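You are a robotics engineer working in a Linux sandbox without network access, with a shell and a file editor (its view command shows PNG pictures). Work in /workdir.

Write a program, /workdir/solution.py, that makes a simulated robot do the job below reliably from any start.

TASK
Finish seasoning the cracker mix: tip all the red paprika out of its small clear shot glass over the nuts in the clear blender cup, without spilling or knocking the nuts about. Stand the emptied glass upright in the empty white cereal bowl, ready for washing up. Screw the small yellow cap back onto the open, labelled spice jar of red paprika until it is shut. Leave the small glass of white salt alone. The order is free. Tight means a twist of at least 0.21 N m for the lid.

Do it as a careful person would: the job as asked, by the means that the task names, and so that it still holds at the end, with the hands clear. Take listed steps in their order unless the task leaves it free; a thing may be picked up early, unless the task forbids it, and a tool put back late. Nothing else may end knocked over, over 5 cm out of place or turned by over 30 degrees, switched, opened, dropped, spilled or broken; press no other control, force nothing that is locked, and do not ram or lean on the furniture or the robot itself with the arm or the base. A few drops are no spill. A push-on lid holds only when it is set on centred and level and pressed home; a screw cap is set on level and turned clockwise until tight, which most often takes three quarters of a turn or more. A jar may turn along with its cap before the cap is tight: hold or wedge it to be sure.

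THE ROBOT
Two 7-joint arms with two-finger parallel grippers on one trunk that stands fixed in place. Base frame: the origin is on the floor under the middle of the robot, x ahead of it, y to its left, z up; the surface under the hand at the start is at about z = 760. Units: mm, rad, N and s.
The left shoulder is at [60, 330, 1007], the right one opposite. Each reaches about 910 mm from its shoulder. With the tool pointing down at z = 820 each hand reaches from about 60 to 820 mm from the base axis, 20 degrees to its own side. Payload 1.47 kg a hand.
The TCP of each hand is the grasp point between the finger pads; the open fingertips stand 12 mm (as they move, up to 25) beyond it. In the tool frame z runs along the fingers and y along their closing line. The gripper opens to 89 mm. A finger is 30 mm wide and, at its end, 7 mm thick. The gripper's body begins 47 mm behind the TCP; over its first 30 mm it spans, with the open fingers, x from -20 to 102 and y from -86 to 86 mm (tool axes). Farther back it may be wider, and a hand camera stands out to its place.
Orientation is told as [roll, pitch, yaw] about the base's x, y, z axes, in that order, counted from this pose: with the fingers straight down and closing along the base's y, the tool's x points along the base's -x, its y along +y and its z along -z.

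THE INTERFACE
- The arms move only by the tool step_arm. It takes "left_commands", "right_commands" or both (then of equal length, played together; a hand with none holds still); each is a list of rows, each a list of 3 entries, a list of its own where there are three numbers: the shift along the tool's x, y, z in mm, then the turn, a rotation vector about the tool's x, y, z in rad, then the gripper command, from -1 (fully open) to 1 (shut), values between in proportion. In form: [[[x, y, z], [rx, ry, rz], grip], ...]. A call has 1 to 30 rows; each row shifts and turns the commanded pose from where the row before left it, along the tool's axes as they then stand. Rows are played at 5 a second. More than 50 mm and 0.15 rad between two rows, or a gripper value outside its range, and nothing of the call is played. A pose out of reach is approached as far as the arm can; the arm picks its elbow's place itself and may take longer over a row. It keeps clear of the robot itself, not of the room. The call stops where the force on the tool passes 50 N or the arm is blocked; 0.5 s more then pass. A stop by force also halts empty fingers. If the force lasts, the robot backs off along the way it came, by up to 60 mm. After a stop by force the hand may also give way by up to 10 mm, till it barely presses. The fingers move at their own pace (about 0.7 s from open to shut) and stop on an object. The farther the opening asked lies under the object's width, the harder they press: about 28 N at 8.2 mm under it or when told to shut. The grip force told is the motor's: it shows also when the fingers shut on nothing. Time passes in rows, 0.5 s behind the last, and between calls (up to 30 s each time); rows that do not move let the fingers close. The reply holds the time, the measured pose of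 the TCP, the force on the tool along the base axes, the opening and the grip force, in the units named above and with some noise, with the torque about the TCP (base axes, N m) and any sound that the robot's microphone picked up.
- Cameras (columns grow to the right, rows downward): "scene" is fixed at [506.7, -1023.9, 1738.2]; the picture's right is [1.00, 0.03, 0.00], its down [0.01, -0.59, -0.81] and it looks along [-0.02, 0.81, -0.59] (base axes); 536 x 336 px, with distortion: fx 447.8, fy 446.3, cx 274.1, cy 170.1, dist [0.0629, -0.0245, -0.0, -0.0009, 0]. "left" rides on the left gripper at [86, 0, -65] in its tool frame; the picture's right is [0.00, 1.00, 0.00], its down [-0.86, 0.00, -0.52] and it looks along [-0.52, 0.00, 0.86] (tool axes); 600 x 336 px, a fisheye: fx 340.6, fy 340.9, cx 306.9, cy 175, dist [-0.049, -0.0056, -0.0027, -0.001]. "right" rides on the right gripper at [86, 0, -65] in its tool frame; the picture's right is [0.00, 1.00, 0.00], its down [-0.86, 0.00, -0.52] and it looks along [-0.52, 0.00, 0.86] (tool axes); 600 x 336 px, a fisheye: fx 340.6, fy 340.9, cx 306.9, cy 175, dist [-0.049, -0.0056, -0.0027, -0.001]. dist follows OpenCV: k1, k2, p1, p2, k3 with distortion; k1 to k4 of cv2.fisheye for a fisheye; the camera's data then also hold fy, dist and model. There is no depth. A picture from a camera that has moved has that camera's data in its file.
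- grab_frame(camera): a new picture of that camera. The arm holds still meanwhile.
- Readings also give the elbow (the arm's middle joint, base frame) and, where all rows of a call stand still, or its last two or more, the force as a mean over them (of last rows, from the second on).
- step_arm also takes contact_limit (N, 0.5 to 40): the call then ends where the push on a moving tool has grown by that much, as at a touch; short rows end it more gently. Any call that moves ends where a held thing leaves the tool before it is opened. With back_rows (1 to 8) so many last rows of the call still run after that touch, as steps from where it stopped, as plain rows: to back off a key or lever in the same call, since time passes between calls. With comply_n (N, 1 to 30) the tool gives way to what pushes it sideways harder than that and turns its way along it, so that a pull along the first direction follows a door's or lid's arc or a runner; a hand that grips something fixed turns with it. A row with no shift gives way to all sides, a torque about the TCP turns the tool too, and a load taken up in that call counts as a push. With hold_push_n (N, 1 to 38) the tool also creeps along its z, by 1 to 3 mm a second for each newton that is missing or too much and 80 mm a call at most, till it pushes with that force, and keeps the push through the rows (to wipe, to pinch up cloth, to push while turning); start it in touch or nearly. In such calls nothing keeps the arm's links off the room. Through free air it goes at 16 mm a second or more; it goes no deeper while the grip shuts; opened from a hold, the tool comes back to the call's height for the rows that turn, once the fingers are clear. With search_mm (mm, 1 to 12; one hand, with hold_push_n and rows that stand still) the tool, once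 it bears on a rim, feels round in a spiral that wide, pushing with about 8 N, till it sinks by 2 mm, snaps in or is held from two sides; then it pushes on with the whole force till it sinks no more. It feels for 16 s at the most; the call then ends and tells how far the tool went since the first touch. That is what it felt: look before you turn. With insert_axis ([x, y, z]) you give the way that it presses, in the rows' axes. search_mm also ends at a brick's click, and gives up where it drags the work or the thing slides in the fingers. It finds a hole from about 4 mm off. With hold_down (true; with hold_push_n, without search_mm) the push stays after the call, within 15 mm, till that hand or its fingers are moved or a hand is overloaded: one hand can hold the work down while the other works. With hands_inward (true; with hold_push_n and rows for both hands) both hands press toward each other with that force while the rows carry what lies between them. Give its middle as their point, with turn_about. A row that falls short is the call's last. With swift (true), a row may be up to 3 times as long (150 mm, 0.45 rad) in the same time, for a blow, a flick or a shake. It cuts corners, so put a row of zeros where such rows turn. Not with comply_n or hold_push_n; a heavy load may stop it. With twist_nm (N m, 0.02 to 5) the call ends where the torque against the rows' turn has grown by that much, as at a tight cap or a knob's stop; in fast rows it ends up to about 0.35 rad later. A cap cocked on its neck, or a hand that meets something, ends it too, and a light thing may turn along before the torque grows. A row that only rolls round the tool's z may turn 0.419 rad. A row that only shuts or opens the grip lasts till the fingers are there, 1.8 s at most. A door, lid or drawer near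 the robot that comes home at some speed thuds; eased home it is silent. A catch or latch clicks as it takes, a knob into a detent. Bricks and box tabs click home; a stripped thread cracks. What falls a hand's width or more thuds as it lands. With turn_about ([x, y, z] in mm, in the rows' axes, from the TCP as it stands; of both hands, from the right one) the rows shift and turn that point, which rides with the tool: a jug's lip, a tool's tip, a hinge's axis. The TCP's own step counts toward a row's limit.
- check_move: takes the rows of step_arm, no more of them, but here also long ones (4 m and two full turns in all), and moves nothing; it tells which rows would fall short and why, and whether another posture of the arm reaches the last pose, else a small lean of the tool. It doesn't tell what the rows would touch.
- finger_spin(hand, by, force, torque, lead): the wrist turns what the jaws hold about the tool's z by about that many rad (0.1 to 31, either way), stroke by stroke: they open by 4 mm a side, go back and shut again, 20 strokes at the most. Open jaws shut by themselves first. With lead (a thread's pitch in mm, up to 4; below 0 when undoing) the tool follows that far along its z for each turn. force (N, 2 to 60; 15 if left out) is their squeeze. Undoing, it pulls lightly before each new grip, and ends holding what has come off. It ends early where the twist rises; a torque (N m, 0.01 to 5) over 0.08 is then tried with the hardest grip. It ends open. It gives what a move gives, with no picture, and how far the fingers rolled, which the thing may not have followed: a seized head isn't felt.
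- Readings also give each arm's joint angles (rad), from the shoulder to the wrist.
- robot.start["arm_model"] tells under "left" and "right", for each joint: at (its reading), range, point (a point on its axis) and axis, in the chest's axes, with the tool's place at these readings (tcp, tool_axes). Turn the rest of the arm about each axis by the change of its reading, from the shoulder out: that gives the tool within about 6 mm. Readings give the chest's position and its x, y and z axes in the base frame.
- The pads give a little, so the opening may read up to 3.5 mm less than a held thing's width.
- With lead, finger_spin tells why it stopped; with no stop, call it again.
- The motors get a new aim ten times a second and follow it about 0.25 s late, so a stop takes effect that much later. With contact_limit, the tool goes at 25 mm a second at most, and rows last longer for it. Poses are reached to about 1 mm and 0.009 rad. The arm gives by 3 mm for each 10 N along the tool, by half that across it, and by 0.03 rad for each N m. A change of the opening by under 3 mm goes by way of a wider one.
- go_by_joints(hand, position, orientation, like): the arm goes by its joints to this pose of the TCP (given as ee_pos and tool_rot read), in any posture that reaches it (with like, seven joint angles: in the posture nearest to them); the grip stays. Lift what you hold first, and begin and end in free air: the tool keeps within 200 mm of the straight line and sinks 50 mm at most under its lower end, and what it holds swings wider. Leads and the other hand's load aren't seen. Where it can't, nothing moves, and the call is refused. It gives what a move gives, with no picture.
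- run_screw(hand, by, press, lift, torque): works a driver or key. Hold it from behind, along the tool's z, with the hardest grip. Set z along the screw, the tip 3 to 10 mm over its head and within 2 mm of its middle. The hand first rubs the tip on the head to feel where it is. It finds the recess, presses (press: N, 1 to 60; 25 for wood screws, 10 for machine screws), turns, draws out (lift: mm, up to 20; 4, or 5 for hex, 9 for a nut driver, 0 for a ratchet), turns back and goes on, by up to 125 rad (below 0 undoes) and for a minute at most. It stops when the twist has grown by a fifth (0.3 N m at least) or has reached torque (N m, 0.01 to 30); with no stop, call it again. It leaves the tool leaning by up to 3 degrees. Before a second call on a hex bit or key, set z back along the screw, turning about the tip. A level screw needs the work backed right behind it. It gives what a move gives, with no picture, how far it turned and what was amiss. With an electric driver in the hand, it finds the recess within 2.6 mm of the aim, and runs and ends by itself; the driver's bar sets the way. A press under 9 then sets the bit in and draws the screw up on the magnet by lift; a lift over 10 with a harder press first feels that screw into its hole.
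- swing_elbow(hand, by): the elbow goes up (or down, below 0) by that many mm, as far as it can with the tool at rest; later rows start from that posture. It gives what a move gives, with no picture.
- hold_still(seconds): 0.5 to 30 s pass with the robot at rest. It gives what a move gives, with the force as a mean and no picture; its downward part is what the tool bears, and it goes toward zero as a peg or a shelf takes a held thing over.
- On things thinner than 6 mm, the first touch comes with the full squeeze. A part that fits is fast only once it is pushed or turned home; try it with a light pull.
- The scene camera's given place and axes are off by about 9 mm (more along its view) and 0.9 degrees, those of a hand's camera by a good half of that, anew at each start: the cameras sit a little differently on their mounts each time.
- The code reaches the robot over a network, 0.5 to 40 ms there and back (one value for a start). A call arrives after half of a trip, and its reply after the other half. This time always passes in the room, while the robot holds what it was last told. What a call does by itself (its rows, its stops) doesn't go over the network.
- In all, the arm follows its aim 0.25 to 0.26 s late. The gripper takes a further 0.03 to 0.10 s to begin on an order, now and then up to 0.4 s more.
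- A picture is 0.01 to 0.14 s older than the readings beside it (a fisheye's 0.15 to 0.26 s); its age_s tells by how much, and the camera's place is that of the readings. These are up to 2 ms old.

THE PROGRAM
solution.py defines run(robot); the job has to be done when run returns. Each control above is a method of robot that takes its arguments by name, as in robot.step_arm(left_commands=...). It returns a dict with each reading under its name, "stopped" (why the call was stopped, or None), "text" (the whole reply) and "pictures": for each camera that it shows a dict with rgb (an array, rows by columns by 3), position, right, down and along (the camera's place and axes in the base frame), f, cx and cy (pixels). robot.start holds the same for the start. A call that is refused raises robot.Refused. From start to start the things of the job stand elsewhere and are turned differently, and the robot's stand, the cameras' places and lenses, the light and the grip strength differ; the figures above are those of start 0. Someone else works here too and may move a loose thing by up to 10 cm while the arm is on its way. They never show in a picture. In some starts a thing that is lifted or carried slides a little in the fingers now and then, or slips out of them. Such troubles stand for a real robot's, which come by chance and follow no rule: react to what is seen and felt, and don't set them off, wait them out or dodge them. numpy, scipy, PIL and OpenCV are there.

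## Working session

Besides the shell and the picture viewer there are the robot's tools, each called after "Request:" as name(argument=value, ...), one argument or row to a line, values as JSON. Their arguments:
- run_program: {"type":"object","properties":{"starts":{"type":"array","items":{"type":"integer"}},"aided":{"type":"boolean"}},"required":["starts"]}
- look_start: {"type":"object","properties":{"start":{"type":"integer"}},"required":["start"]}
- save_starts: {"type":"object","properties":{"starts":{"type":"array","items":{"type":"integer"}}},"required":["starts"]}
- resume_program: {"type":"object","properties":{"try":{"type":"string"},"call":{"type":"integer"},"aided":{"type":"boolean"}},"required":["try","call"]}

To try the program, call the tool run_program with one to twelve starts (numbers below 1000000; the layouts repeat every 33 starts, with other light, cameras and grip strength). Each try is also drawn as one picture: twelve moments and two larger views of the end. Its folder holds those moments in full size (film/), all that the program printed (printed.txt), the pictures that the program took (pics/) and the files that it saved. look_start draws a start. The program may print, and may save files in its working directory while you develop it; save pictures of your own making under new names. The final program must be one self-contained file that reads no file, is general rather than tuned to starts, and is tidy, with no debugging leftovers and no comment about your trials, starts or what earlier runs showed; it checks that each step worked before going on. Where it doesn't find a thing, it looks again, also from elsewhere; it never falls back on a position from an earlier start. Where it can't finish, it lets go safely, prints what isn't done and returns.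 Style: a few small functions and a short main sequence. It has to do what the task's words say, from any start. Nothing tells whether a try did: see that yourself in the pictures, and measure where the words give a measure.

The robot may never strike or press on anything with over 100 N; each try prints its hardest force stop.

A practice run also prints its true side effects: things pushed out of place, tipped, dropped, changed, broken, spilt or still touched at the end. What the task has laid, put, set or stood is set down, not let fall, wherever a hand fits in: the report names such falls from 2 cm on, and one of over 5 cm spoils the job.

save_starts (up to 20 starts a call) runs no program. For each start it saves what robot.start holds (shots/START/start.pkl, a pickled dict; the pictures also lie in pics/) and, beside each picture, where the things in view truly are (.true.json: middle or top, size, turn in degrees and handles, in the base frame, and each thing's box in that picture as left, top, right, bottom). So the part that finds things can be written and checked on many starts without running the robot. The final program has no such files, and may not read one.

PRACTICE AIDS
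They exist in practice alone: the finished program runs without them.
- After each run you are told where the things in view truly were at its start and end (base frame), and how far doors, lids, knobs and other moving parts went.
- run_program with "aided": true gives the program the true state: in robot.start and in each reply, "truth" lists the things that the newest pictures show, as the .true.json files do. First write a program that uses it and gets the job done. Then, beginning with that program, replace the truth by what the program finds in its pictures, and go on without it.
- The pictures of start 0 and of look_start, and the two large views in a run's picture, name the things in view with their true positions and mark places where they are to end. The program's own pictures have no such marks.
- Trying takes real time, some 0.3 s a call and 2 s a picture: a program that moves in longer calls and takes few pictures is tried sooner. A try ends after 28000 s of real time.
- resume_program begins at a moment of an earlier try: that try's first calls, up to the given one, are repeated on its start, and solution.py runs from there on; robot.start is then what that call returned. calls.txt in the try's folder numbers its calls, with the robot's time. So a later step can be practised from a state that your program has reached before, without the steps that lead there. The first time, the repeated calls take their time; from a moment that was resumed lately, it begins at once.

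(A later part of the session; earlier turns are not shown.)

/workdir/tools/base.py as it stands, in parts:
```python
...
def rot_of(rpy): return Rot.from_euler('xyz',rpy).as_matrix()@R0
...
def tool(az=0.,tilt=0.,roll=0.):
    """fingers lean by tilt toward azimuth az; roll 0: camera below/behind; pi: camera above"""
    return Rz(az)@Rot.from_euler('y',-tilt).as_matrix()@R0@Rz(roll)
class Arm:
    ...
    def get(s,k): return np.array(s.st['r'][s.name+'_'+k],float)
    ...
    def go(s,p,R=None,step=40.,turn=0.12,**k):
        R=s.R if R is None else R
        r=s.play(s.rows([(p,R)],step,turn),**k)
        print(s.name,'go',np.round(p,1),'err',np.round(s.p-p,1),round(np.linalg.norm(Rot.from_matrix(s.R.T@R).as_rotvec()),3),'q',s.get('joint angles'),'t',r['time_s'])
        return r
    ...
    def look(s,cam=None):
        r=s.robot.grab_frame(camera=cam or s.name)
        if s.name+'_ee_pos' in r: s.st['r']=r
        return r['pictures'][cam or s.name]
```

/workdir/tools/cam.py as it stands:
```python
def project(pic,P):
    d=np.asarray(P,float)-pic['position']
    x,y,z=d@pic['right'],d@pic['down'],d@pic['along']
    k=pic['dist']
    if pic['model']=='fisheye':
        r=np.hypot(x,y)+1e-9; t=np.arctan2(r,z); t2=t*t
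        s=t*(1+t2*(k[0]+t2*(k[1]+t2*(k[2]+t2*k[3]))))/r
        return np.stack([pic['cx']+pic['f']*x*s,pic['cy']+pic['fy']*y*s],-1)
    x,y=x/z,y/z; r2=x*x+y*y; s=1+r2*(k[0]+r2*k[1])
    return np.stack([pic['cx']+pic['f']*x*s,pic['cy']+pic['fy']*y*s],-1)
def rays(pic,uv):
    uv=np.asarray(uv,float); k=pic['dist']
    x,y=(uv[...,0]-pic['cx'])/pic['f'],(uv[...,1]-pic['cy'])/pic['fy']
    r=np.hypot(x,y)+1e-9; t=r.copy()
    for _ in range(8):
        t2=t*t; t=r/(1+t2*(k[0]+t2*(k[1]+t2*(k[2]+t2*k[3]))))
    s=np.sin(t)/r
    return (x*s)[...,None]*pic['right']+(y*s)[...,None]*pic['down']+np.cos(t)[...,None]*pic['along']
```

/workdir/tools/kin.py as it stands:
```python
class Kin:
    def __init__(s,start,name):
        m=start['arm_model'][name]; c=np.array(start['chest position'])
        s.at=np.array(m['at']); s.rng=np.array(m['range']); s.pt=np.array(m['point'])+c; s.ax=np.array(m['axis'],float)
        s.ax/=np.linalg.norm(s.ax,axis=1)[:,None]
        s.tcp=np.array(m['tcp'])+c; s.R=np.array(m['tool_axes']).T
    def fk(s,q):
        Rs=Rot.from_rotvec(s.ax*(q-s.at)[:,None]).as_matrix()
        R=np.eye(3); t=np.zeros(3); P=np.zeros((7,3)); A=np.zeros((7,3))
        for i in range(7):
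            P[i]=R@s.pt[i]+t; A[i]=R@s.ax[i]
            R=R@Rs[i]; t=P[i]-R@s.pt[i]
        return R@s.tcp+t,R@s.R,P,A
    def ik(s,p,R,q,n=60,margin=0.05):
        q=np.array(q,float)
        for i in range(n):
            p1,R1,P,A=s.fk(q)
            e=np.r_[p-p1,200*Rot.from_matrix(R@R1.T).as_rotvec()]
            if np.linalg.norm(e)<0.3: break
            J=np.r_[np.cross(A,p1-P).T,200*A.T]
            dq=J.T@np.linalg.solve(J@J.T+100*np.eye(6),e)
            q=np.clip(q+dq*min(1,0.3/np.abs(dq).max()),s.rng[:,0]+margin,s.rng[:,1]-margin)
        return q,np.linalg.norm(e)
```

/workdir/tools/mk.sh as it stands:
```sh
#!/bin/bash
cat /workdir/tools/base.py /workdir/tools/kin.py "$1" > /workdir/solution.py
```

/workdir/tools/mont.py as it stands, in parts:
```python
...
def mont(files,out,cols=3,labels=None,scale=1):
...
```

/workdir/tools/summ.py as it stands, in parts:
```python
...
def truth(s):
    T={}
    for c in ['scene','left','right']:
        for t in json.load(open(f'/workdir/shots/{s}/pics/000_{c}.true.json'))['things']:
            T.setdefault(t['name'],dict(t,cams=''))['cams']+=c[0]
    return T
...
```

View /workdir/view/a.png

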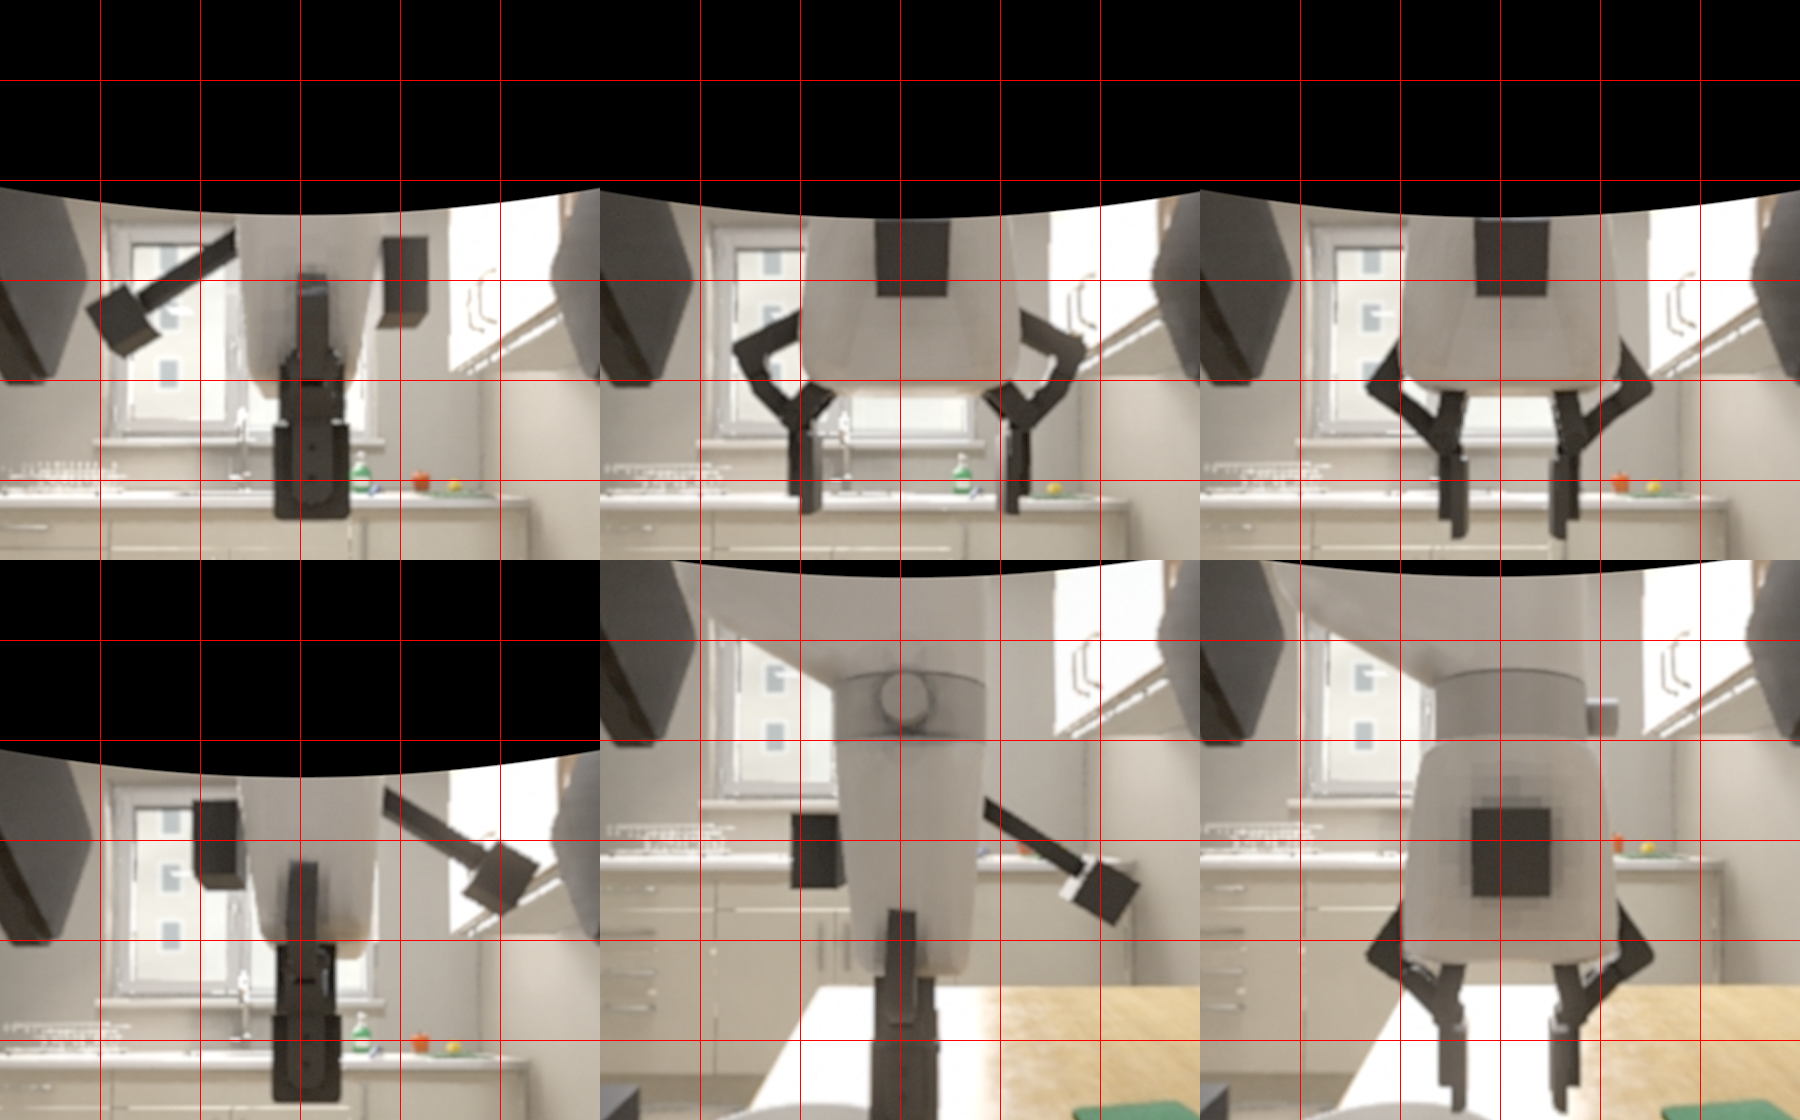

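```bash
cd /workdir; cat > tools/t3.py <<'E'
exec(open('/workdir/tools/base.py').read()); exec(open('/workdir/tools/kin.py').read())
import sys; sys.path.insert(0,'tools'); from summ import truth
def box(x0,x1,y0,y1,z0,z1,s=9):
    f=lambda a,b:np.linspace(a,b,max(2,int(abs(b-a)/s)+2))
    G=np.stack(np.meshgrid(f(x0,x1),f(y0,y1),f(z0,z1),indexing='ij'),-1)
    m=np.ones(G.shape[:3],bool); m[1:-1,1:-1,1:-1]=False
    return G[m]
def handpts(w):
    h=w/2; tip=23-(w>50)*(w-50)*0.28
    P=[]
    for s in(1,-1):
        P+=[box(-16,16,s*h,s*(h+7),tip-12,tip),box(-16,16,s*h,s*(h+14),tip-50,tip-12)]
        for t in np.linspace(0,1,5): P.append(box(-8,8,s*(h+12+t*(38-(w-41)*.17)),s*(h+12+t*(38-(w-41)*.17)),tip-42-t*28,tip-50-t*28))
    P+=[box(-23,23,-50,50,-47,-55),box(-29,29,-53,53,-60,-80),box(-35,35,-53,53,-85,-120),box(-38,38,-48,48,-120,-150),box(-42,42,-50,50,-150,-260,14)]
    P+=[box(-59,-35,-19,19,-77,-121),box(77,111,-14,14,-61,-95),box(37,85,-6,6,-88,-120)]
    return np.concatenate(P)
def clear(W,B):
    d=[W[:,2]-760]
    def cyl(c,r0,r1,z0,z1):
        r=np.hypot(*(W[:,:2]-c).T)-(r0+(r1-r0)*np.clip((W[:,2]-z0)/(z1-z0),0,1)); z=W[:,2]-z1
        return np.where((r>0)&(z>0),np.hypot(r,z),np.maximum(r,z))
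    d+=[cyl(B,42,53,788,888),cyl(B+[-79,75],21,21,788,844)]
    q=np.abs(W[:,:2]-(B+[-8,10]))-[128,178]
    d.append(np.maximum(q.max(1),W[:,2]-788))
    return np.min(d)
def reach(p,R,sh):
    z=R[:,2]; c=p-247*z-sh
    a=c@z; b=np.linalg.norm(c-a*z)
    return 648.9-np.hypot(a,b-76)
SH={'left':np.array([60,330,1007.]),'right':np.array([60,-330,1007.])}
H=handpts(66)
if __name__=='__main__':
  for s in range(33):
    T=truth(s); g=np.array(T['paprika glass']['centre']); B=np.array(T['blender cup']['centre'][:2])
    out=f'{s} {g} {(g[:2]-B)}'
    for n in SH:
        o=[]
        for al in (30,40,45,50,60,70):
            best=(-999,)
            for az in range(-90,91,5):
                R=tool(np.radians(az),np.radians(al),np.pi)
                p=g+[0,0,14]
                r=reach(p,R,SH[n])
                if min(r+8,30)<=best[0]: continue
                c=min(clear(p+H@R.T-k*R[:,2],B) for k in (0,30,60))
                sc=min(r+8,c)
                if sc>best[0]: best=(sc,az,r,c)
            o.append(f'{al}:{best[1]:3d} r{best[2]:4.0f} c{best[3]:3.0f}')
        if max(g[0],0)>780 or s<2: print(out,n[0],' | '.join(o))
E
python3 tools/t3.py
```

```text
0 [894. 123. 788.] [146.  22.] l 30:-15 r -22 c -7 | 40:-40 r -10 c -6 | 45:-50 r -14 c -6 | 50:-50 r  -7 c -5 | 60:-50 r   2 c -3 | 70:-60 r -16 c-15
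0 [894. 123. 788.] [146.  22.] r 30: 30 r-111 c -8 | 40: 30 r -86 c-19 | 45: 30 r -77 c-24 | 50: 30 r -70 c-33 | 60: 30 r -64 c-45 | 70: 45 r -64 c-38
1 [662. 289. 816.] [-36. 138.] l 30:-90 r 116 c 18 | 40:-90 r 111 c 18 | 45:-90 r 107 c 18 | 50:-90 r 103 c 18 | 60:-90 r  95 c 18 | 70:-90 r  84 c 19
1 [662. 289. 816.] [-36. 138.] r 30: 45 r -25 c  5 | 40: 30 r  -4 c  7 | 45: 20 r  -2 c  3 | 50: 35 r  17 c -0 | 60: 25 r  21 c -9 | 70:  0 r -14 c -9
2 [791.  97. 816.] [93. 46.] l 30:-85 r  -5 c  7 | 40:-80 r  16 c  7 | 45:-85 r   6 c  7 | 50:-75 r  38 c  7 | 60:-85 r   9 c  7 | 70:-70 r  60 c  8
2 [791.  97. 816.] [93. 46.] r 30: 60 r -24 c-19 | 40:  0 r  -1 c-23 | 45: 75 r -16 c-25 | 50: 75 r  -9 c-26 | 60: 70 r  12 c-31 | 70: 90 r -41 c-34
4 [835. 145. 816.] [87. 94.] l 30:-55 r  11 c 13 | 40:-65 r  12 c 18 | 45:-65 r  19 c 18 | 50:-70 r  11 c 18 | 60:-70 r  17 c 19 | 70:-70 r  18 c 13
4 [835. 145. 816.] [87. 94.] r 30: 30 r -71 c-13 | 40: 30 r -44 c-23 | 45: 30 r -34 c-27 | 50: 15 r -31 c-25 | 60:  5 r -29 c-24 | 70: -5 r -38 c-27
6 [848.  86. 788.] [150.  35.] l 30:-25 r  12 c  0 | 40:-45 r  22 c -1 | 45:-45 r  31 c -2 | 50:-50 r  32 c -2 | 60:-55 r  33 c -3 | 70:-75 r -18 c-12
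6 [848.  86. 788.] [150.  35.] r 30: 30 r -54 c -8 | 40: 30 r -28 c-20 | 45: 45 r -25 c-17 | 50: 50 r -21 c-15 | 60: 60 r -23 c-17 | 70: 60 r -18 c-15
8 [895. -47. 788.] [147. -98.] l 30:-25 r -79 c  0 | 40:-25 r -53 c-13 | 45:-25 r -44 c-21 | 50:-20 r -37 c-26 | 60: -5 r -35 c-19 | 70: -5 r -32 c-19
8 [895. -47. 788.] [147. -98.] r 30: 20 r -44 c  1 | 40: 20 r -19 c  3 | 45: 20 r -10 c  3 | 50: 15 r  -3 c  4 | 60: 15 r   2 c  1 | 70: 55 r -16 c -7
12 [797.  73. 788.] [149. -28.] l 30: 30 r  16 c  0 | 40: 45 r  -2 c -5 | 45: 50 r -13 c -3 | 50: 50 r -12 c -2 | 60: 45 r   4 c -4 | 70:-85 r  -4 c -7
12 [797.  73. 788.] [149. -28.] r 30: 30 r  -2 c  0 | 40: 50 r  14 c -4 | 45: 50 r  23 c -3 | 50: 50 r  30 c -2 | 60: 50 r  39 c -3 | 70: 80 r -12 c -9
14 [789. -81. 816.] [  91. -132.] l 30:-30 r   1 c 12 | 40:  5 r   3 c 11 | 45: 10 r   4 c 14 | 50: 10 r  11 c 14 | 60: 15 r  11 c 19 | 70: 10 r  27 c 13
14 [789. -81. 816.] [  91. -132.] r 30:-10 r  53 c 18 | 40: 15 r  94 c 18 | 45: 15 r 104 c 18 | 50: 15 r 111 c 18 | 60: 15 r 117 c 19 | 70: 55 r  98 c 21
16 [897. -48. 788.] [149. -99.] l 30:-25 r -81 c  0 | 40:-25 r -55 c-12 | 45:-25 r -46 c-21 | 50:-25 r -39 c-28 | 60: -5 r -37 c-18 | 70: -5 r -34 c-18
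16 [897. -48. 788.] [149. -99.] r 30: 20 r -46 c  3 | 40: 20 r -21 c  5 | 45: 20 r -11 c  3 | 50: 15 r  -5 c  6 | 60: 15 r   1 c  1 | 70: 55 r -18 c -6
18 [833. -21. 816.] [  85. -122.] l 30:-25 r -11 c  6 | 40:-10 r  12 c  1 | 45: 10 r   1 c  3 | 50: 15 r  -0 c  8 | 60: 15 r  10 c 11 | 70: 15 r  15 c 11
18 [833. -21. 816.] [  85. -122.] r 30: 25 r   6 c 15 | 40: 30 r  31 c 18 | 45: 30 r  41 c 18 | 50: 30 r  48 c 18 | 60: 25 r  56 c 19 | 70: 60 r  33 c 21
20 [848. -14. 788.] [ 150. -115.] l 30:-25 r -22 c  1 | 40: -5 r  -4 c  7 | 45:  0 r   1 c 11 | 50:  0 r   8 c  9 | 60:  0 r  18 c  1 | 70:-70 r -17 c-15
20 [848. -14. 788.] [ 150. -115.] r 30: 20 r -11 c  4 | 40:  0 r   4 c 12 | 45:  0 r  13 c 11 | 50:  0 r  21 c  9 | 60:  0 r  30 c  1 | 70: 45 r  32 c -3
22 [792. -41. 816.] [  94. -142.] l 30:-30 r  17 c 18 | 40:-10 r  38 c 18 | 45:  5 r  33 c 18 | 50:  5 r  40 c 18 | 60:  5 r  51 c 19 | 70:  5 r  56 c 13
22 [792. -41. 816.] [  94. -142.] r 30:-25 r  14 c 18 | 40:-10 r  57 c 18 | 45:  5 r  82 c 18 | 50:  5 r  90 c 18 | 60:  5 r  99 c 19 | 70: 45 r  98 c 21
25 [793.  88. 788.] [145. -13.] l 30: 35 r  18 c -4 | 40: 50 r  -4 c -6 | 45: 55 r -17 c -7 | 50: 55 r -17 c -6 | 60:-65 r  65 c -8 | 70:-85 r   1 c -7
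25 [793.  88. 788.] [145. -13.] r 30: 35 r  -7 c -4 | 40: 50 r  11 c -6 | 45: 55 r  15 c -7 | 50: 55 r  22 c -6 | 60: 55 r  32 c -6 | 70: 80 r -12 c-11
26 [785. 204. 816.] [ 37. 103.] l 30:-80 r  20 c 18 | 40:-85 r  13 c 18 | 45:-85 r  13 c 18 | 50:-85 r  13 c 18 | 60:-85 r  11 c 19 | 70:-85 r   6 c 13
26 [785. 204. 816.] [ 37. 103.] r 30: 35 r -62 c-15 | 40: 35 r -36 c-24 | 45: 20 r -31 c-22 | 50: 25 r -20 c-25 | 60:  0 r -35 c-25 | 70:  0 r -30 c-24
27 [848.  17. 788.] [150. -84.] l 30:-20 r -10 c  0 | 40: 10 r  -5 c  5 | 45: 15 r  -4 c  1 | 50: 20 r  -6 c  2 | 60: 20 r   2 c  1 | 70:-70 r -11 c-15
27 [848.  17. 788.] [150. -84.] r 30: 25 r -23 c  1 | 40: 10 r  -2 c  5 | 45: 20 r  10 c  3 | 50: 20 r  17 c  2 | 60: 20 r  22 c  1 | 70: 65 r  -6 c -8
30 [785. -30. 816.] [  87. -131.] l 30:-10 r  24 c 16 | 40: 15 r  19 c 18 | 45: 15 r  28 c 18 | 50: 20 r  24 c 18 | 60: 15 r  44 c 19 | 70: 10 r  59 c 13
30 [785. -30. 816.] [  87. -131.] r 30: 15 r  53 c 18 | 40: 15 r  79 c 18 | 45: 15 r  89 c 18 | 50: 20 r  97 c 18 | 60: 15 r 103 c 19 | 70: 55 r  90 c 21
31 [790. 155. 816.] [ 92. 104.] l 30:-80 r  13 c 18 | 40:-80 r  22 c 18 | 45:-85 r  10 c 18 | 50:-85 r  11 c 18 | 60:-80 r  28 c 19 | 70:-85 r   7 c 13
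31 [790. 155. 816.] [ 92. 104.] r 30: 35 r -38 c -8 | 40: 20 r -15 c -9 | 45:  5 r -19 c -9 | 50:  0 r -18 c-12 | 60: -5 r -16 c-18 | 70:-10 r -22 c-11
32 [784. -50. 816.] [  86. -101.] l 30:  0 r   7 c -2 | 40: 25 r -11 c -3 | 45: 25 r  -5 c -3 | 50: 25 r   1 c -2 | 60: 30 r  -7 c  4 | 70: 30 r  -6 c  7
32 [784. -50. 816.] [  86. -101.] r 30: 55 r  42 c 18 | 40: 50 r  71 c 18 | 45: 50 r  81 c 18 | 50: 45 r  94 c 18 | 60: 45 r 104 c 19 | 70: 80 r  30 c 20
```

```bash
cd /workdir; cat > tools/t4.py <<'E'
exec(open('/workdir/tools/base.py').read()); exec(open('/workdir/tools/cam.py').read())
import sys; sys.path.insert(0,'tools'); from mont import mont
from scipy.optimize import least_squares
P=pickle.load(open('runs/005_start0/e2.pkl','rb'))
pics=[p[2] for p in P[:8]]
def top(pic,z,x0,x1,y0,y1,s=1.):
    X,Y=np.meshgrid(np.arange(x0,x1,s),np.arange(y0,y1,s),indexing='ij')
    W=np.stack([X,Y,z+0*X],-1); uv=project(pic,W).astype(np.float32)
    im=cv2.remap(pic['rgb'],uv[...,0],uv[...,1],cv2.INTER_CUBIC)
    ok=(uv[...,0]>3)&(uv[...,0]<596)&(uv[...,1]>3)&(uv[...,1]<332)&~((uv[...,1]>235)&((abs(uv[...,0]-150)<70)|(abs(uv[...,0]-470)<70)))
    return im,ok,uv
F=[];ims=[]
t0=time.time()
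for pic in pics:
    im,ok,uv=top(pic,770,250,900,-200,500,0.8)
    g=cv2.cvtColor(im,cv2.COLOR_RGB2GRAY).astype(np.float32)
    g=np.log(g+20); g=g-cv2.GaussianBlur(g,(0,0),12); g=np.clip(128+g*500,0,255).astype(np.uint8)
    ok=cv2.erode(ok.astype(np.uint8),np.ones((15,15),np.uint8))
    S=cv2.SIFT_create(3000,contrastThreshold=0.02)
    k,d=S.detectAndCompute(g,ok)
    xy=np.array([q.pt for q in k],np.float32)
    pu=cv2.remap(uv,xy[None,:,0],xy[None,:,1],cv2.INTER_LINEAR)[0]
    F.append((xy*0.8,d,pu)); ims.append(cv2.cvtColor(g,cv2.COLOR_GRAY2BGR)); print(len(k))
mont(ims[:6],'view/a.png',3,scale=.6)
M=[]
for i in range(len(F)):
  for j in range(i):
    ms=cv2.BFMatcher().knnMatch(F[i][1],F[j][1],2)
    ms=[a for a,b in ms if a.distance<.8*b.distance and np.linalg.norm(F[i][0][a.queryIdx]-F[j][0][a.trainIdx])<40]
    print(i,j,len(ms),end='; ')
    M.append((i,j,F[i][2][[m.queryIdx for m in ms]],F[j][2][[m.trainIdx for m in ms]]))
print(time.time()-t0)
def adj(pic,c):
    A=np.stack([pic['right'],pic['down'],pic['along']],1); B=A@Rot.from_rotvec(c[3:]/1000).as_matrix()
    return dict(pic,position=pic['position']+A@c[:3],right=B[:,0],down=B[:,1],along=B[:,2])
def tri(c,i,j,a,b):
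    p,q=adj(pics[i],c),adj(pics[j],c); u,v=rays(p,a),rays(q,b); w=q['position']-p['position']
    n=np.cross(u,v); nn=np.linalg.norm(n,axis=1)
    t=np.einsum('ij,ij->i',np.cross(w,v),n)/nn**2
    return n@w/nn, p['position']+u*t[:,None]
def res(c,sel):
    return np.concatenate([tri(c,*m)[0] for m in sel]+[c[:3]/10,c[3:]/20])
for name,use in [('all',range(8)),('0123',[0,1,2,3]),('4567',[4,5,6,7]),('035',[0,3,5]),('1346',[1,3,4,6])]:
    sel=[m for m in M if m[0] in use and m[1] in use and len(m[2]) and (m[0],m[1])!=(6,0)]
    c=np.zeros(6)
    for fs in (3,.5): c=least_squares(res,c,args=(sel,),loss='cauchy',f_scale=fs).x
    r=res(c,sel); Z=np.concatenate([tri(c,*m)[1][:,2] for m in sel])
    print(name,c.round(2),len(r),np.median(abs(r)).round(2),np.median(Z[abs(Z-760)<10]).round(1),np.median(Z[abs(Z-788)<10]).round(1))
    if name=='all':
        C=c
        for m in sel:
            r,W=tri(c,*m); Z=W[:,2]; print(m[:2],len(r),np.median(r).round(2),np.median(abs(r)).round(2),np.median(Z[abs(Z-760)<10]).round(1),end=' | ')
        print()
ims=[]
for k in (7,):
  for z in (788,):
    im=top(adj(pics[k],C),z,548,948,-149,351,.5)[0][...,::-1].copy()
    for x in range(0,1000,100): cv2.line(im,(x,0),(x,800),(0,0,255),1); cv2.line(im,(0,x),(1000,x),(0,0,255),1)
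    cv2.imwrite('view/b.png',im)
E
python3 tools/t4.py 2>&1 | grep -v -i warn
```

```text
2428
2620
2752
2571
2411
2539
2420
2876
1 0 411; 2 0 376; 2 1 422; 3 0 273; 3 1 301; 3 2 182; 4 0 249; 4 1 339; 4 2 180; 4 3 289; 5 0 277; 5 1 304; 5 2 133; 5 3 213; 5 4 370; 6 0 1133; 6 1 435; 6 2 401; 6 3 303; 6 4 260; 6 5 281; 7 0 214; 7 1 96; 7 2 20; 7 3 128; 7 4 168; 7 5 86; 7 6 209; 4.350162982940674
all [ -2.18  -0.89   3.77 -14.11  -7.67  -1.78] 6926 0.54 758.4 787.0
(1, 0) 411 0.04 0.36 758.7 | (2, 0) 376 -0.06 0.34 759.5 | (2, 1) 422 0.24 0.34 760.3 | (3, 0) 273 -1.0 1.01 759.0 | (3, 1) 301 -0.22 0.29 761.2 | (3, 2) 182 0.55 0.68 756.4 | (4, 0) 249 0.24 0.33 758.5 | (4, 1) 339 -0.21 0.41 755.4 | (4, 2) 180 -0.56 0.59 759.0 | (4, 3) 289 -0.4 0.49 763.9 | (5, 0) 277 0.53 0.55 759.3 | (5, 1) 304 0.42 0.43 760.6 | (5, 2) 133 -0.13 0.22 759.3 | (5, 3) 213 0.37 0.43 761.4 | (5, 4) 370 0.14 0.2 758.8 | (6, 1) 435 1.14 1.14 755.4 | (6, 2) 401 -0.25 0.41 756.9 | (6, 3) 303 -0.75 0.8 755.8 | (6, 4) 260 1.28 1.29 753.3 | (6, 5) 281 2.29 2.29 757.5 | (7, 0) 214 0.44 0.51 756.9 | (7, 1) 96 0.05 0.4 757.2 | (7, 2) 20 -0.31 0.61 757.3 | (7, 3) 128 -1.45 1.49 757.3 | (7, 4) 168 0.06 0.29 757.1 | (7, 5) 86 0.55 0.59 758.1 | (7, 6) 209 -1.51 1.53 753.4 | 
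0123 [ -2.11  -0.36   4.56 -11.8   -9.18   2.75] 1971 0.31 759.0 786.9
4567 [ -2.36   2.8    4.13  -6.69  -3.51 -17.49] 1380 0.28 759.8 787.8
035 [ -8.31   0.99   0.54  -8.55   8.01 -76.88] 769 0.32 757.6 791.0
1346 [ -1.8   -2.52   1.99 -13.16  -8.98   5.24] 1933 0.45 752.6 782.0
```

View /workdir/view/b.png

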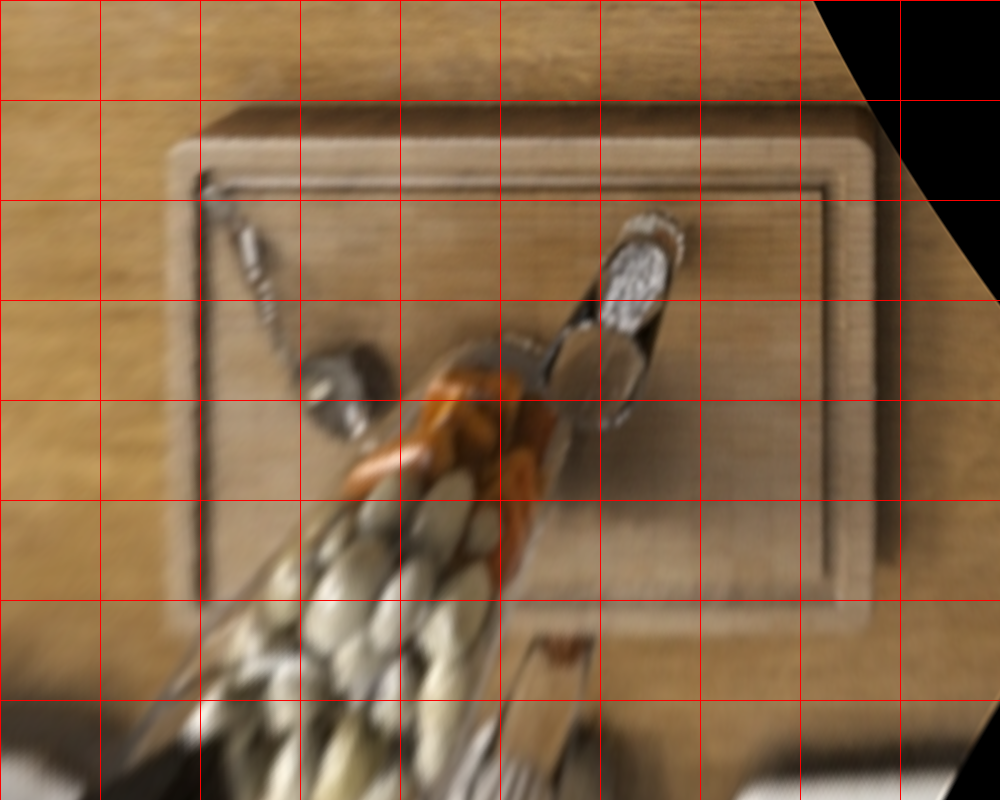

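```bash
cd /workdir; cat > exp/e4.py <<'E'
def run(robot):
    st={'r':robot.start}; L=Arm(robot,'left',st); Rr=Arm(robot,'right',st)
    P=[]
    def snap(a,tag):
        r0=st['r']
        st['r']=robot.hold_still(seconds=0.6)
        print('  drift',np.round(a.p-r0[a.name+'_ee_pos'],1),np.round(a.get('tool_rot')-r0[a.name+'_tool_rot'],3))
        p=a.look(); P.append((tag,a.name,p,{k:v for k,v in st['r'].items() if k not in('pictures','truth')}))
    Rr.go([300,-350,1100],tool())
    for az,tilt,roll,p in [(0,0,0,[480,100,980]),(0,0,-1.57,[480,100,980]),(0,0,-3.1,[480,100,980]),(0,0,-4.7,[480,100,980]),(0,.5,-3.1,[540,100,950]),(-1,.5,-2.5,[520,100,950]),(0,0.3,-1.57,[520,50,950]),(0,0,0,[480,100,980]),(0,0,0,[560,100,980]),(0,0,0,[480,100,980])]:
        L.go(p,tool(az,tilt,roll)); snap(L,'cal')
    L.go([300,350,1100],tool())
    for az,tilt,roll,p in [(0,0,0,[480,0,980]),(0,0,1.57,[480,0,980]),(0,0,3.1,[480,0,980]),(0,0,4.7,[480,0,980]),(0,.5,3.1,[540,0,950]),(1,.5,2.5,[520,0,950]),(0,0.3,1.57,[520,50,950]),(0,0,0,[480,0,980]),(0,0,0,[560,0,980]),(0,0,0,[480,0,980])]:
        Rr.go(p,tool(az,tilt,roll)); snap(Rr,'cal')
    pickle.dump(P,open('e4.pkl','wb'))
E
tools/mk.sh exp/e4.py
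```

```text
(no output)
```

Request:
run_program(
  starts=[6],
  aided=true,
)

```text
start 6: the program ran to its end; ended at 78 s after 62 calls; force stops 0; side effects: none; picture: runs/007_start6/film.png
truly, at the start (base frame, mm): paprika glass middle [848.0, 86.0, 788.0], turned 138.0 degrees; blender cup middle [698.0, 51.0, 838.0], turned -90.0 degrees; bowl top [336.0, -184.0, 768.0], turned -30.0 degrees; spice jar middle [409.0, 233.0, 810.0], turned 47.0 degrees; cereal bowl middle [336.0, -184.0, 794.0], turned -30.0 degrees; lid middle [470.0, -30.0, 769.0], turned -90.0 degrees
truly, at the end (base frame, mm): paprika glass middle [848.0, 86.0, 788.0], turned 138.0 degrees; blender cup middle [698.0, 51.0, 838.0], turned -90.0 degrees; bowl top [336.0, -184.0, 768.0], turned -30.0 degrees; spice jar middle [409.0, 233.0, 810.0], turned 47.0 degrees; lid middle [470.0, -30.0, 769.0], turned -90.0 degrees; macadamia nut middle [668.0, 53.0, 867.0], turned 6.0 degrees; macadamia nut middle [670.0, 29.0, 861.0], turned 117.0 degrees; macadamia nut middle [674.0, 69.0, 865.0], turned 160.0 degrees; macadamia nut middle [682.0, 39.0, 859.0], turned 166.0 degrees; macadamia nut middle [688.0, 18.0, 862.0], turned 95.0 degrees; macadamia nut middle [691.0, 56.0, 860.0], turned 30.0 degrees; macadamia nut middle [704.0, 14.0, 871.0], turned 177.0 degrees; salt glass middle [619.0, 126.0, 816.0], turned -90.0 degrees; macadamia nut middle [686.0, 83.0, 861.0], turned 24.0 degrees; macadamia nut middle [702.0, 34.0, 862.0], turned 25.0 degrees; teaspoon middle [647.0, -54.0, 795.0], turned 36.0 degrees
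2.272 -0.517  0.487  0.859] t 21.9
  drift [-0.1 -0.2  0. ] [0.002 0.    0.002]
left go [520 100 950] err [-0.1 -0.6  0.4] 0.006 q [ 1.546 -0.147 -1.131  2.323  0.314  0.485 -1.503] t 26.2
  drift [0.2 0.3 0. ] [0.    0.    0.004]
left go [520  50 950] err [0.9 1.1 0.9] 0.004 q [ 1.518  0.134 -0.949  2.08  -0.084  0.731 -0.927] t 28.6
  drift [-0.6 -0.5  0.3] [ 0.002  0.002 -0.002]
left go [480 100 980] err [ 0.3  0.3 -1.6] 0.004 q [ 1.316  0.037 -0.827  1.979  0.031  1.14  -2.663] t 33.0
  drift [-0.2 -0.2  0. ] [-0.002  0.    -0.001]
left go [560 100 980] err [ 1.1 -1.2  0.1] 0.011 q [ 1.171  0.391 -0.883  1.649  0.307  1.253 -2.922] t 35.2
  drift [0.1 0.1 0.3] [ 0.    -0.002  0.   ]
left go [480 100 980] err [0.8 0.1 1. ] 0.003 q [ 1.384  0.038 -0.895  1.974  0.033  1.145 -2.665] t 37.6
  drift [0.4 0.1 0. ] [0.002 0.002 0.   ]
left go [ 300  350 1100] err [-4.   1.7 -2.2] 0.007 q [ 0.993 -1.07  -0.52   2.283 -0.466  1.829 -2.545] t 41.0
right go [480   0 980] err [ 1.  -0.2 -0.6] 0.003 q [ 1.056  0.23  -0.436  1.742  0.103  1.192 -2.548] t 43.8
  drift [-0.5 -0.3 -0.7] [0.002 0.    0.002]
right go [480   0 980] err [ 0.8 -0.1 -0.3] 0.008 q [ 1.19   0.246 -0.588  1.744  0.147  1.197 -1.002] t 48.2
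  drift [-0.1  0.2  0.1] [0.    0.    0.004]
right go [480   0 980] err [ 0.4 -0.5  0. ] 0.004 q [ 1.391  0.288 -0.824  1.744  0.227  1.206  0.463] t 52.4
  drift [ 0.  -0.2 -0.1] [0.002 0.    0.002]
right go [480   0 980] err [0.  0.5 0.1] 0.003 q [ 1.6    0.393 -1.098  1.733  0.368  1.243  1.972] t 56.9
  drift [0.1 0.  0. ] [0.    0.    0.001]
right go [540   0 950] err [-0.2 -0.3 -0.5] 0.008 q [ 1.585  0.267 -0.958  2.058 -0.187  0.543  0.784] t 61.3
  drift [0.2 0.5 0.7] [-0.003  0.002 -0.004]
right go [520   0 950] err [-1.4 -0.5 -1.1] 0.004 q [ 1.065  0.093 -0.48   2.164  0.529  0.483 -1.468] t 65.6
  drift [0.1 0.4 0.9] [ 0.     0.002 -0.002]
right go [520  50 950] err [ 1.3 -0.7 -0.2] 0.006 q [ 1.304  0.344 -0.623  1.801 -0.005  0.834 -0.836] t 68.1
  drift [-0.8  0.6  0.1] [0.    0.    0.002]
right go [480   0 980] err [0.7 0.  0.2] 0.002 q [ 0.981  0.22  -0.351  1.744  0.082  1.19  -2.534] t 72.5
  drift [-0.4  0.4 -0.5] [0.    0.001 0.   ]
right go [560   0 980] err [ 1.2  0.4 -1.7] 0.004 q [ 0.89   0.478 -0.412  1.407  0.194  1.299 -2.674] t 74.7
  drift [-0.2  0.2  0.5] [ 0.002 -0.002  0.   ]
right go [480   0 980] err [-1.5 -1.4 -0.4] 0.002 q [ 1.014  0.213 -0.384  1.759  0.087  1.185 -2.536] t 77.0
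  drift [0.  0.2 0.1] [-0.005 -0.007  0.   ]
```

```bash
cd /workdir; cat > tools/t5.py <<'E'
exec(open('/workdir/tools/base.py').read()); exec(open('/workdir/tools/cam.py').read())
import sys
from scipy.optimize import least_squares
P=pickle.load(open('runs/007_start6/e4.pkl','rb'))
def top(pic,z,x0,x1,y0,y1,s=1.):
    X,Y=np.meshgrid(np.arange(x0,x1,s),np.arange(y0,y1,s),indexing='ij')
    W=np.stack([X,Y,z+0*X],-1); uv=project(pic,W).astype(np.float32)
    im=cv2.remap(pic['rgb'],uv[...,0],uv[...,1],cv2.INTER_CUBIC)
    ok=(uv[...,0]>3)&(uv[...,0]<596)&(uv[...,1]>3)&(uv[...,1]<332)&~((uv[...,1]>235)&((abs(uv[...,0]-150)<70)|(abs(uv[...,0]-470)<70)))
    return im,ok,uv
def adj(pic,c):
    A=np.stack([pic['right'],pic['down'],pic['along']],1); B=A@Rot.from_rotvec(c[3:6]/1000).as_matrix()
    q=dict(pic,position=pic['position']+A@c[:3],right=B[:,0],down=B[:,1],along=B[:,2])
    if len(c)>6: q.update(f=pic['f']+c[6],fy=pic['fy']+c[6],cx=pic['cx']+c[7],cy=pic['cy']+c[8],dist=pic['dist']+[c[9]/1000,0,0,0])
    return q
for hand in ('left','right'):
  pics=[p[2] for p in P if p[1]==hand]
  for p in P:
    if p[1]==hand:
        R=rot_of(p[3][hand+'_tool_rot']); q=p[2]; print((R.T@(q['position']-p[3][hand+'_ee_pos'])).round(1),(R.T@q['along']).round(4),(R.T@q['right']).round(4))
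  F=[]
  for pic in pics:
    im,ok,uv=top(pic,770,250,900,-300,400,0.8)
    g=cv2.cvtColor(im,cv2.COLOR_RGB2GRAY).astype(np.float32)
    g=np.log(g+20); g=g-cv2.GaussianBlur(g,(0,0),12); g=np.clip(128+g*500,0,255).astype(np.uint8)
    ok=cv2.erode(ok.astype(np.uint8),np.ones((15,15),np.uint8))
    k,d=cv2.SIFT_create(3000,contrastThreshold=0.02,enable_precise_upscale=True).detectAndCompute(g,ok)
    xy=np.array([q.pt for q in k],np.float32)
    pu=cv2.remap(uv,xy[None,:,0],xy[None,:,1],cv2.INTER_LINEAR)[0]
    F.append((xy*0.8,d,pu))
  M=[]
  for i in range(len(F)):
    for j in range(i):
      ms=cv2.BFMatcher().knnMatch(F[i][1],F[j][1],2)
      ms=[a for a,b in ms if a.distance<.8*b.distance and np.linalg.norm(F[i][0][a.queryIdx]-F[j][0][a.trainIdx])<40]
      M.append((i,j,F[i][2][[m.queryIdx for m in ms]],F[j][2][[m.trainIdx for m in ms]]))
  def onz(p,uv,z):
    d=rays(p,uv); return p['position']+d*((z-p['position'][2])/d[:,2])[:,None]
  def pl(c,i,j,a,b,z=760):
    return (onz(adj(pics[i],c),a,z)-onz(adj(pics[j],c),b,z))[:,:2]
  def tri(c,i,j,a,b):
    p,q=adj(pics[i],c),adj(pics[j],c); u,v=rays(p,a),rays(q,b); w=q['position']-p['position']
    n=np.cross(u,v); nn=np.linalg.norm(n,axis=1)
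    t=np.einsum('ij,ij->i',np.cross(w,v),n)/nn**2
    return n@w/nn, p['position']+u*t[:,None]
  def res(c,sel): return np.concatenate([tri(c,*m)[0] for m in sel]+[c[:3]/10,c[3:]/20])
  def res2(c,sel): return np.concatenate([pl(c,*m).ravel() for m in sel]+[c[:3]/10,c[3:]/20])
  for name,use,n in [('all',range(10),6),('intr',range(10),10),('0123',[0,1,2,3],6),('02',[0,2],6),('013',[0,1,3],6),('4567',[4,5,6,7],6),('1346',[1,3,4,6],6)]:
   for f in (res,res2):
    sel=[m for m in M if m[0] in use and m[1] in use and len(m[2]) and (m[0],m[1]) not in((7,0),(9,0),(9,7))]
    c=np.zeros(n)
    for fs in (3,.5): c=least_squares(f,c,args=(sel,),loss='cauchy',f_scale=fs).x
    r=f(c,sel); Z=np.concatenate([tri(c,*m)[1][:,2] for m in sel])
    print(name,f.__name__,c.round(2),len(r),np.median(abs(r)).round(2),np.median(Z[abs(Z-760)<10]).round(1),np.median(Z[abs(Z-788)<10]).round(1))
    if name=='all' and f==res2:
        for m in M:
            if m[1]==0: r=pl(c,*m); print(m[:2],np.median(r,0).round(1),end=' | ')
        print()
E
python3 tools/t5.py 2>&1 | grep -v -i warn
```

```text
  return _methods._mean(a, axis=axis, dtype=dtype,
  ret = ret.dtype.type(ret / rcount)
[ 86.3   1.  -63.1] [-0.5177 -0.0015  0.8555] [-6.0e-04  1.0e+00  1.4e-03]
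[ 85.9   0.1 -63.2] [-0.5162 -0.0013  0.8565] [-1.3e-03  1.0e+00  7.0e-04]
[ 86.2  -0.8 -63.2] [-0.5155  0.0009  0.8569] [-0.0012  1.     -0.0017]
[ 86.9  -0.1 -62.9] [-5.190e-01  3.000e-04  8.548e-01] [-7.e-04  1.e+00 -9.e-04]
[ 85.5  -0.6 -63.4] [-5.167e-01  4.000e-04  8.562e-01] [ 6.e-04  1.e+00 -1.e-04]
[ 85.2   0.4 -63.4] [-5.158e-01 -8.000e-04  8.567e-01] [-1.1e-03  1.0e+00  1.0e-04]
[ 85.9   0.7 -63.2] [-0.5167 -0.0021  0.8562] [-8.000e-04  9.999e-01  2.000e-03]
[ 86.4   0.5 -62.9] [-5.191e-01 -7.000e-04  8.547e-01] [-1.1e-03  1.0e+00  2.0e-04]
[ 86.3   0.6 -63.1] [-0.5176 -0.0016  0.8557] [-4.0e-04  1.0e+00  1.6e-03]
[ 86.4   0.8 -63. ] [-0.5193 -0.002   0.8546] [-5.e-04  1.e+00  2.e-03]
all res [ 3.44 -0.04 -0.67  6.32 -2.69  3.5 ] 9226 0.23 757.9 786.1
all res2 [ 3.46  0.35 -1.36  5.46 -2.96  4.24] 18446 0.37 759.7 787.9
(1, 0) [ 0.1 -0.3] | (2, 0) [-0.  -0.2] | (3, 0) [-10.2  -9. ] | (4, 0) [-0.   0.1] | (5, 0) [-0.1  0.3] | (6, 0) [-0.1 -0.6] | (7, 0) [-0.2 -0.2] | (8, 0) [ 0.2 -0.1] | (9, 0) [-0.  -0.2] | 
intr res [ 3.36  0.13 -2.    3.28 -1.33  3.56  1.4   0.37  1.15 -0.87] 9230 0.23 757.9 786.0
intr res2 [ 3.34  0.17 -2.03  3.96  0.42  4.56  0.84  1.01  0.3  -1.73] 18450 0.36 759.7 787.8
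0123 res [  9.14 -15.87  37.98   5.22 -39.81  64.71] 1101 0.21 764.0 782.0
0123 res2 [  9.65  -4.13  18.59   5.75 -43.04  70.36] 2196 0.25 760.0 786.2
02 res [ 0.27 87.58  0.26  2.22  5.77  2.79] 329 0.09 nan nan
02 res2 [ 4.3000e-01 -6.9590e+01  2.7943e+02  8.2000e-01  5.2320e+01  2.0000e-01] 652 0.06 760.0 nan
013 res [ 3.7   2.26  4.57  5.5  -4.91  7.23] 442 0.19 769.4 797.1
013 res2 [    2.58   -69.58   286.9   -732.4  -2300.04  2545.8 ] 878 0.57 760.0 nan
4567 res [ 3.21  0.06  0.67  6.01 -1.86  0.87] 1426 0.18 758.1 786.3
4567 res2 [ 3.69  0.14  3.81  4.12 -3.41  2.03] 2846 0.28 759.9 787.9
1346 res [ 3.33 -0.3  -0.42  5.62 -2.31  3.55] 1029 0.17 757.6 785.9
1346 res2 [ 3.45  0.73 -0.77  6.23 -2.91  5.35] 2052 0.36 759.7 788.1
[ 87.   -0.2 -63.7] [-0.5182 -0.0011  0.8553] [-6.0e-04  1.0e+00  1.1e-03]
[ 86.   -0.8 -63.9] [-5.177e-01  3.000e-04  8.555e-01] [-1.e-03  1.e+00 -9.e-04]
[ 86.    0.3 -64.1] [-5.159e-01  2.000e-04  8.567e-01] [-7.e-04  1.e+00 -6.e-04]
[ 86.7   0.5 -63.6] [-5.163e-01 -4.000e-04  8.564e-01] [4.e-04 1.e+00 7.e-04]
[ 85.3   0.1 -63.9] [-0.5161  0.0013  0.8565] [ 6.0e-04  1.0e+00 -1.1e-03]
[ 85.6  -0.8 -63.8] [-0.5183  0.001   0.8553] [ 1.0e-04  1.0e+00 -1.1e-03]
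[ 85.7  -0.9 -63.9] [-0.5174  0.0011  0.8558] [-1.0e-04  1.0e+00 -1.1e-03]
[ 86.9  -0.4 -63.5] [-0.518  -0.002   0.8554] [-0.0011  1.      0.0017]
[ 87.2  -0.1 -63.4] [-0.5188 -0.0021  0.8549] [-0.0012  1.      0.0018]
[ 87.1  -0.1 -63.6] [-0.5175 -0.0014  0.8558] [-1.3e-03  1.0e+00  9.0e-04]
all res [-1.36  1.39  0.46 -1.19 -0.2   6.53] 9150 0.29 759.2 787.6
all res2 [-1.21  1.64  0.3  -1.1  -0.54  6.3 ] 18294 0.52 759.8 788.2
(1, 0) [-9.3 -9.3] | (2, 0) [ 0.1 -0.1] | (3, 0) [ 0.1 -0.2] | (4, 0) [ 0.  -0.1] | (5, 0) [ 0.1 -0.7] | (6, 0) [ -9.4 -16.9] | (7, 0) [ 0.1 -0.1] | (8, 0) [-0.1 -0.1] | (9, 0) [-0.   0.1] | 
intr res [-1.51  1.16 -1.42 -3.48  0.87  6.32  2.18  0.17  0.49 -3.3 ] 9154 0.28 759.2 787.5
intr res2 [-1.34  1.25 -1.22 -1.55  0.41  5.97  1.84  0.14 -0.25 -3.44] 18298 0.51 759.8 788.1
0123 res [  22.84   29.83   63.49   -2.34 -366.01  614.38] 1272 0.2 nan nan
0123 res2 [-3.80000e-01 -7.28600e+01  2.87600e+02  5.45740e+02 -8.44000e+01
 -1.83295e+03] 2538 0.22 760.0 nan
02 res [-0.9  93.96  0.12  9.28 33.77  1.8 ] 288 0.11 nan nan
02 res2 [ -0.44 -70.12 278.41   5.47  79.24  -0.71] 570 0.1 760.0 nan
013 res [-2.3000e-01  1.0053e+02  2.2000e-01  1.2839e+02 -6.9735e+02  8.0000e-01] 610 0.13 nan nan
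013 res2 [-1.3000e-01 -7.2980e+01  2.8731e+02  3.9631e+02 -6.4730e+02 -1.7000e-01] 1214 0.2 760.0 nan
4567 res [-1.55  1.09 -0.25 -0.98  0.59  4.9 ] 1043 0.26 758.3 786.8
4567 res2 [-1.01  1.88  3.49 -0.28 -1.5   7.85] 2080 0.91 760.0 788.1
1346 res [-1.55  2.2   0.26 -1.24  0.67  6.27] 1154 0.2 761.1 789.6
1346 res2 [-0.98  1.93  0.22 -0.32 -0.87  5.51] 2302 0.85 759.9 788.3
```

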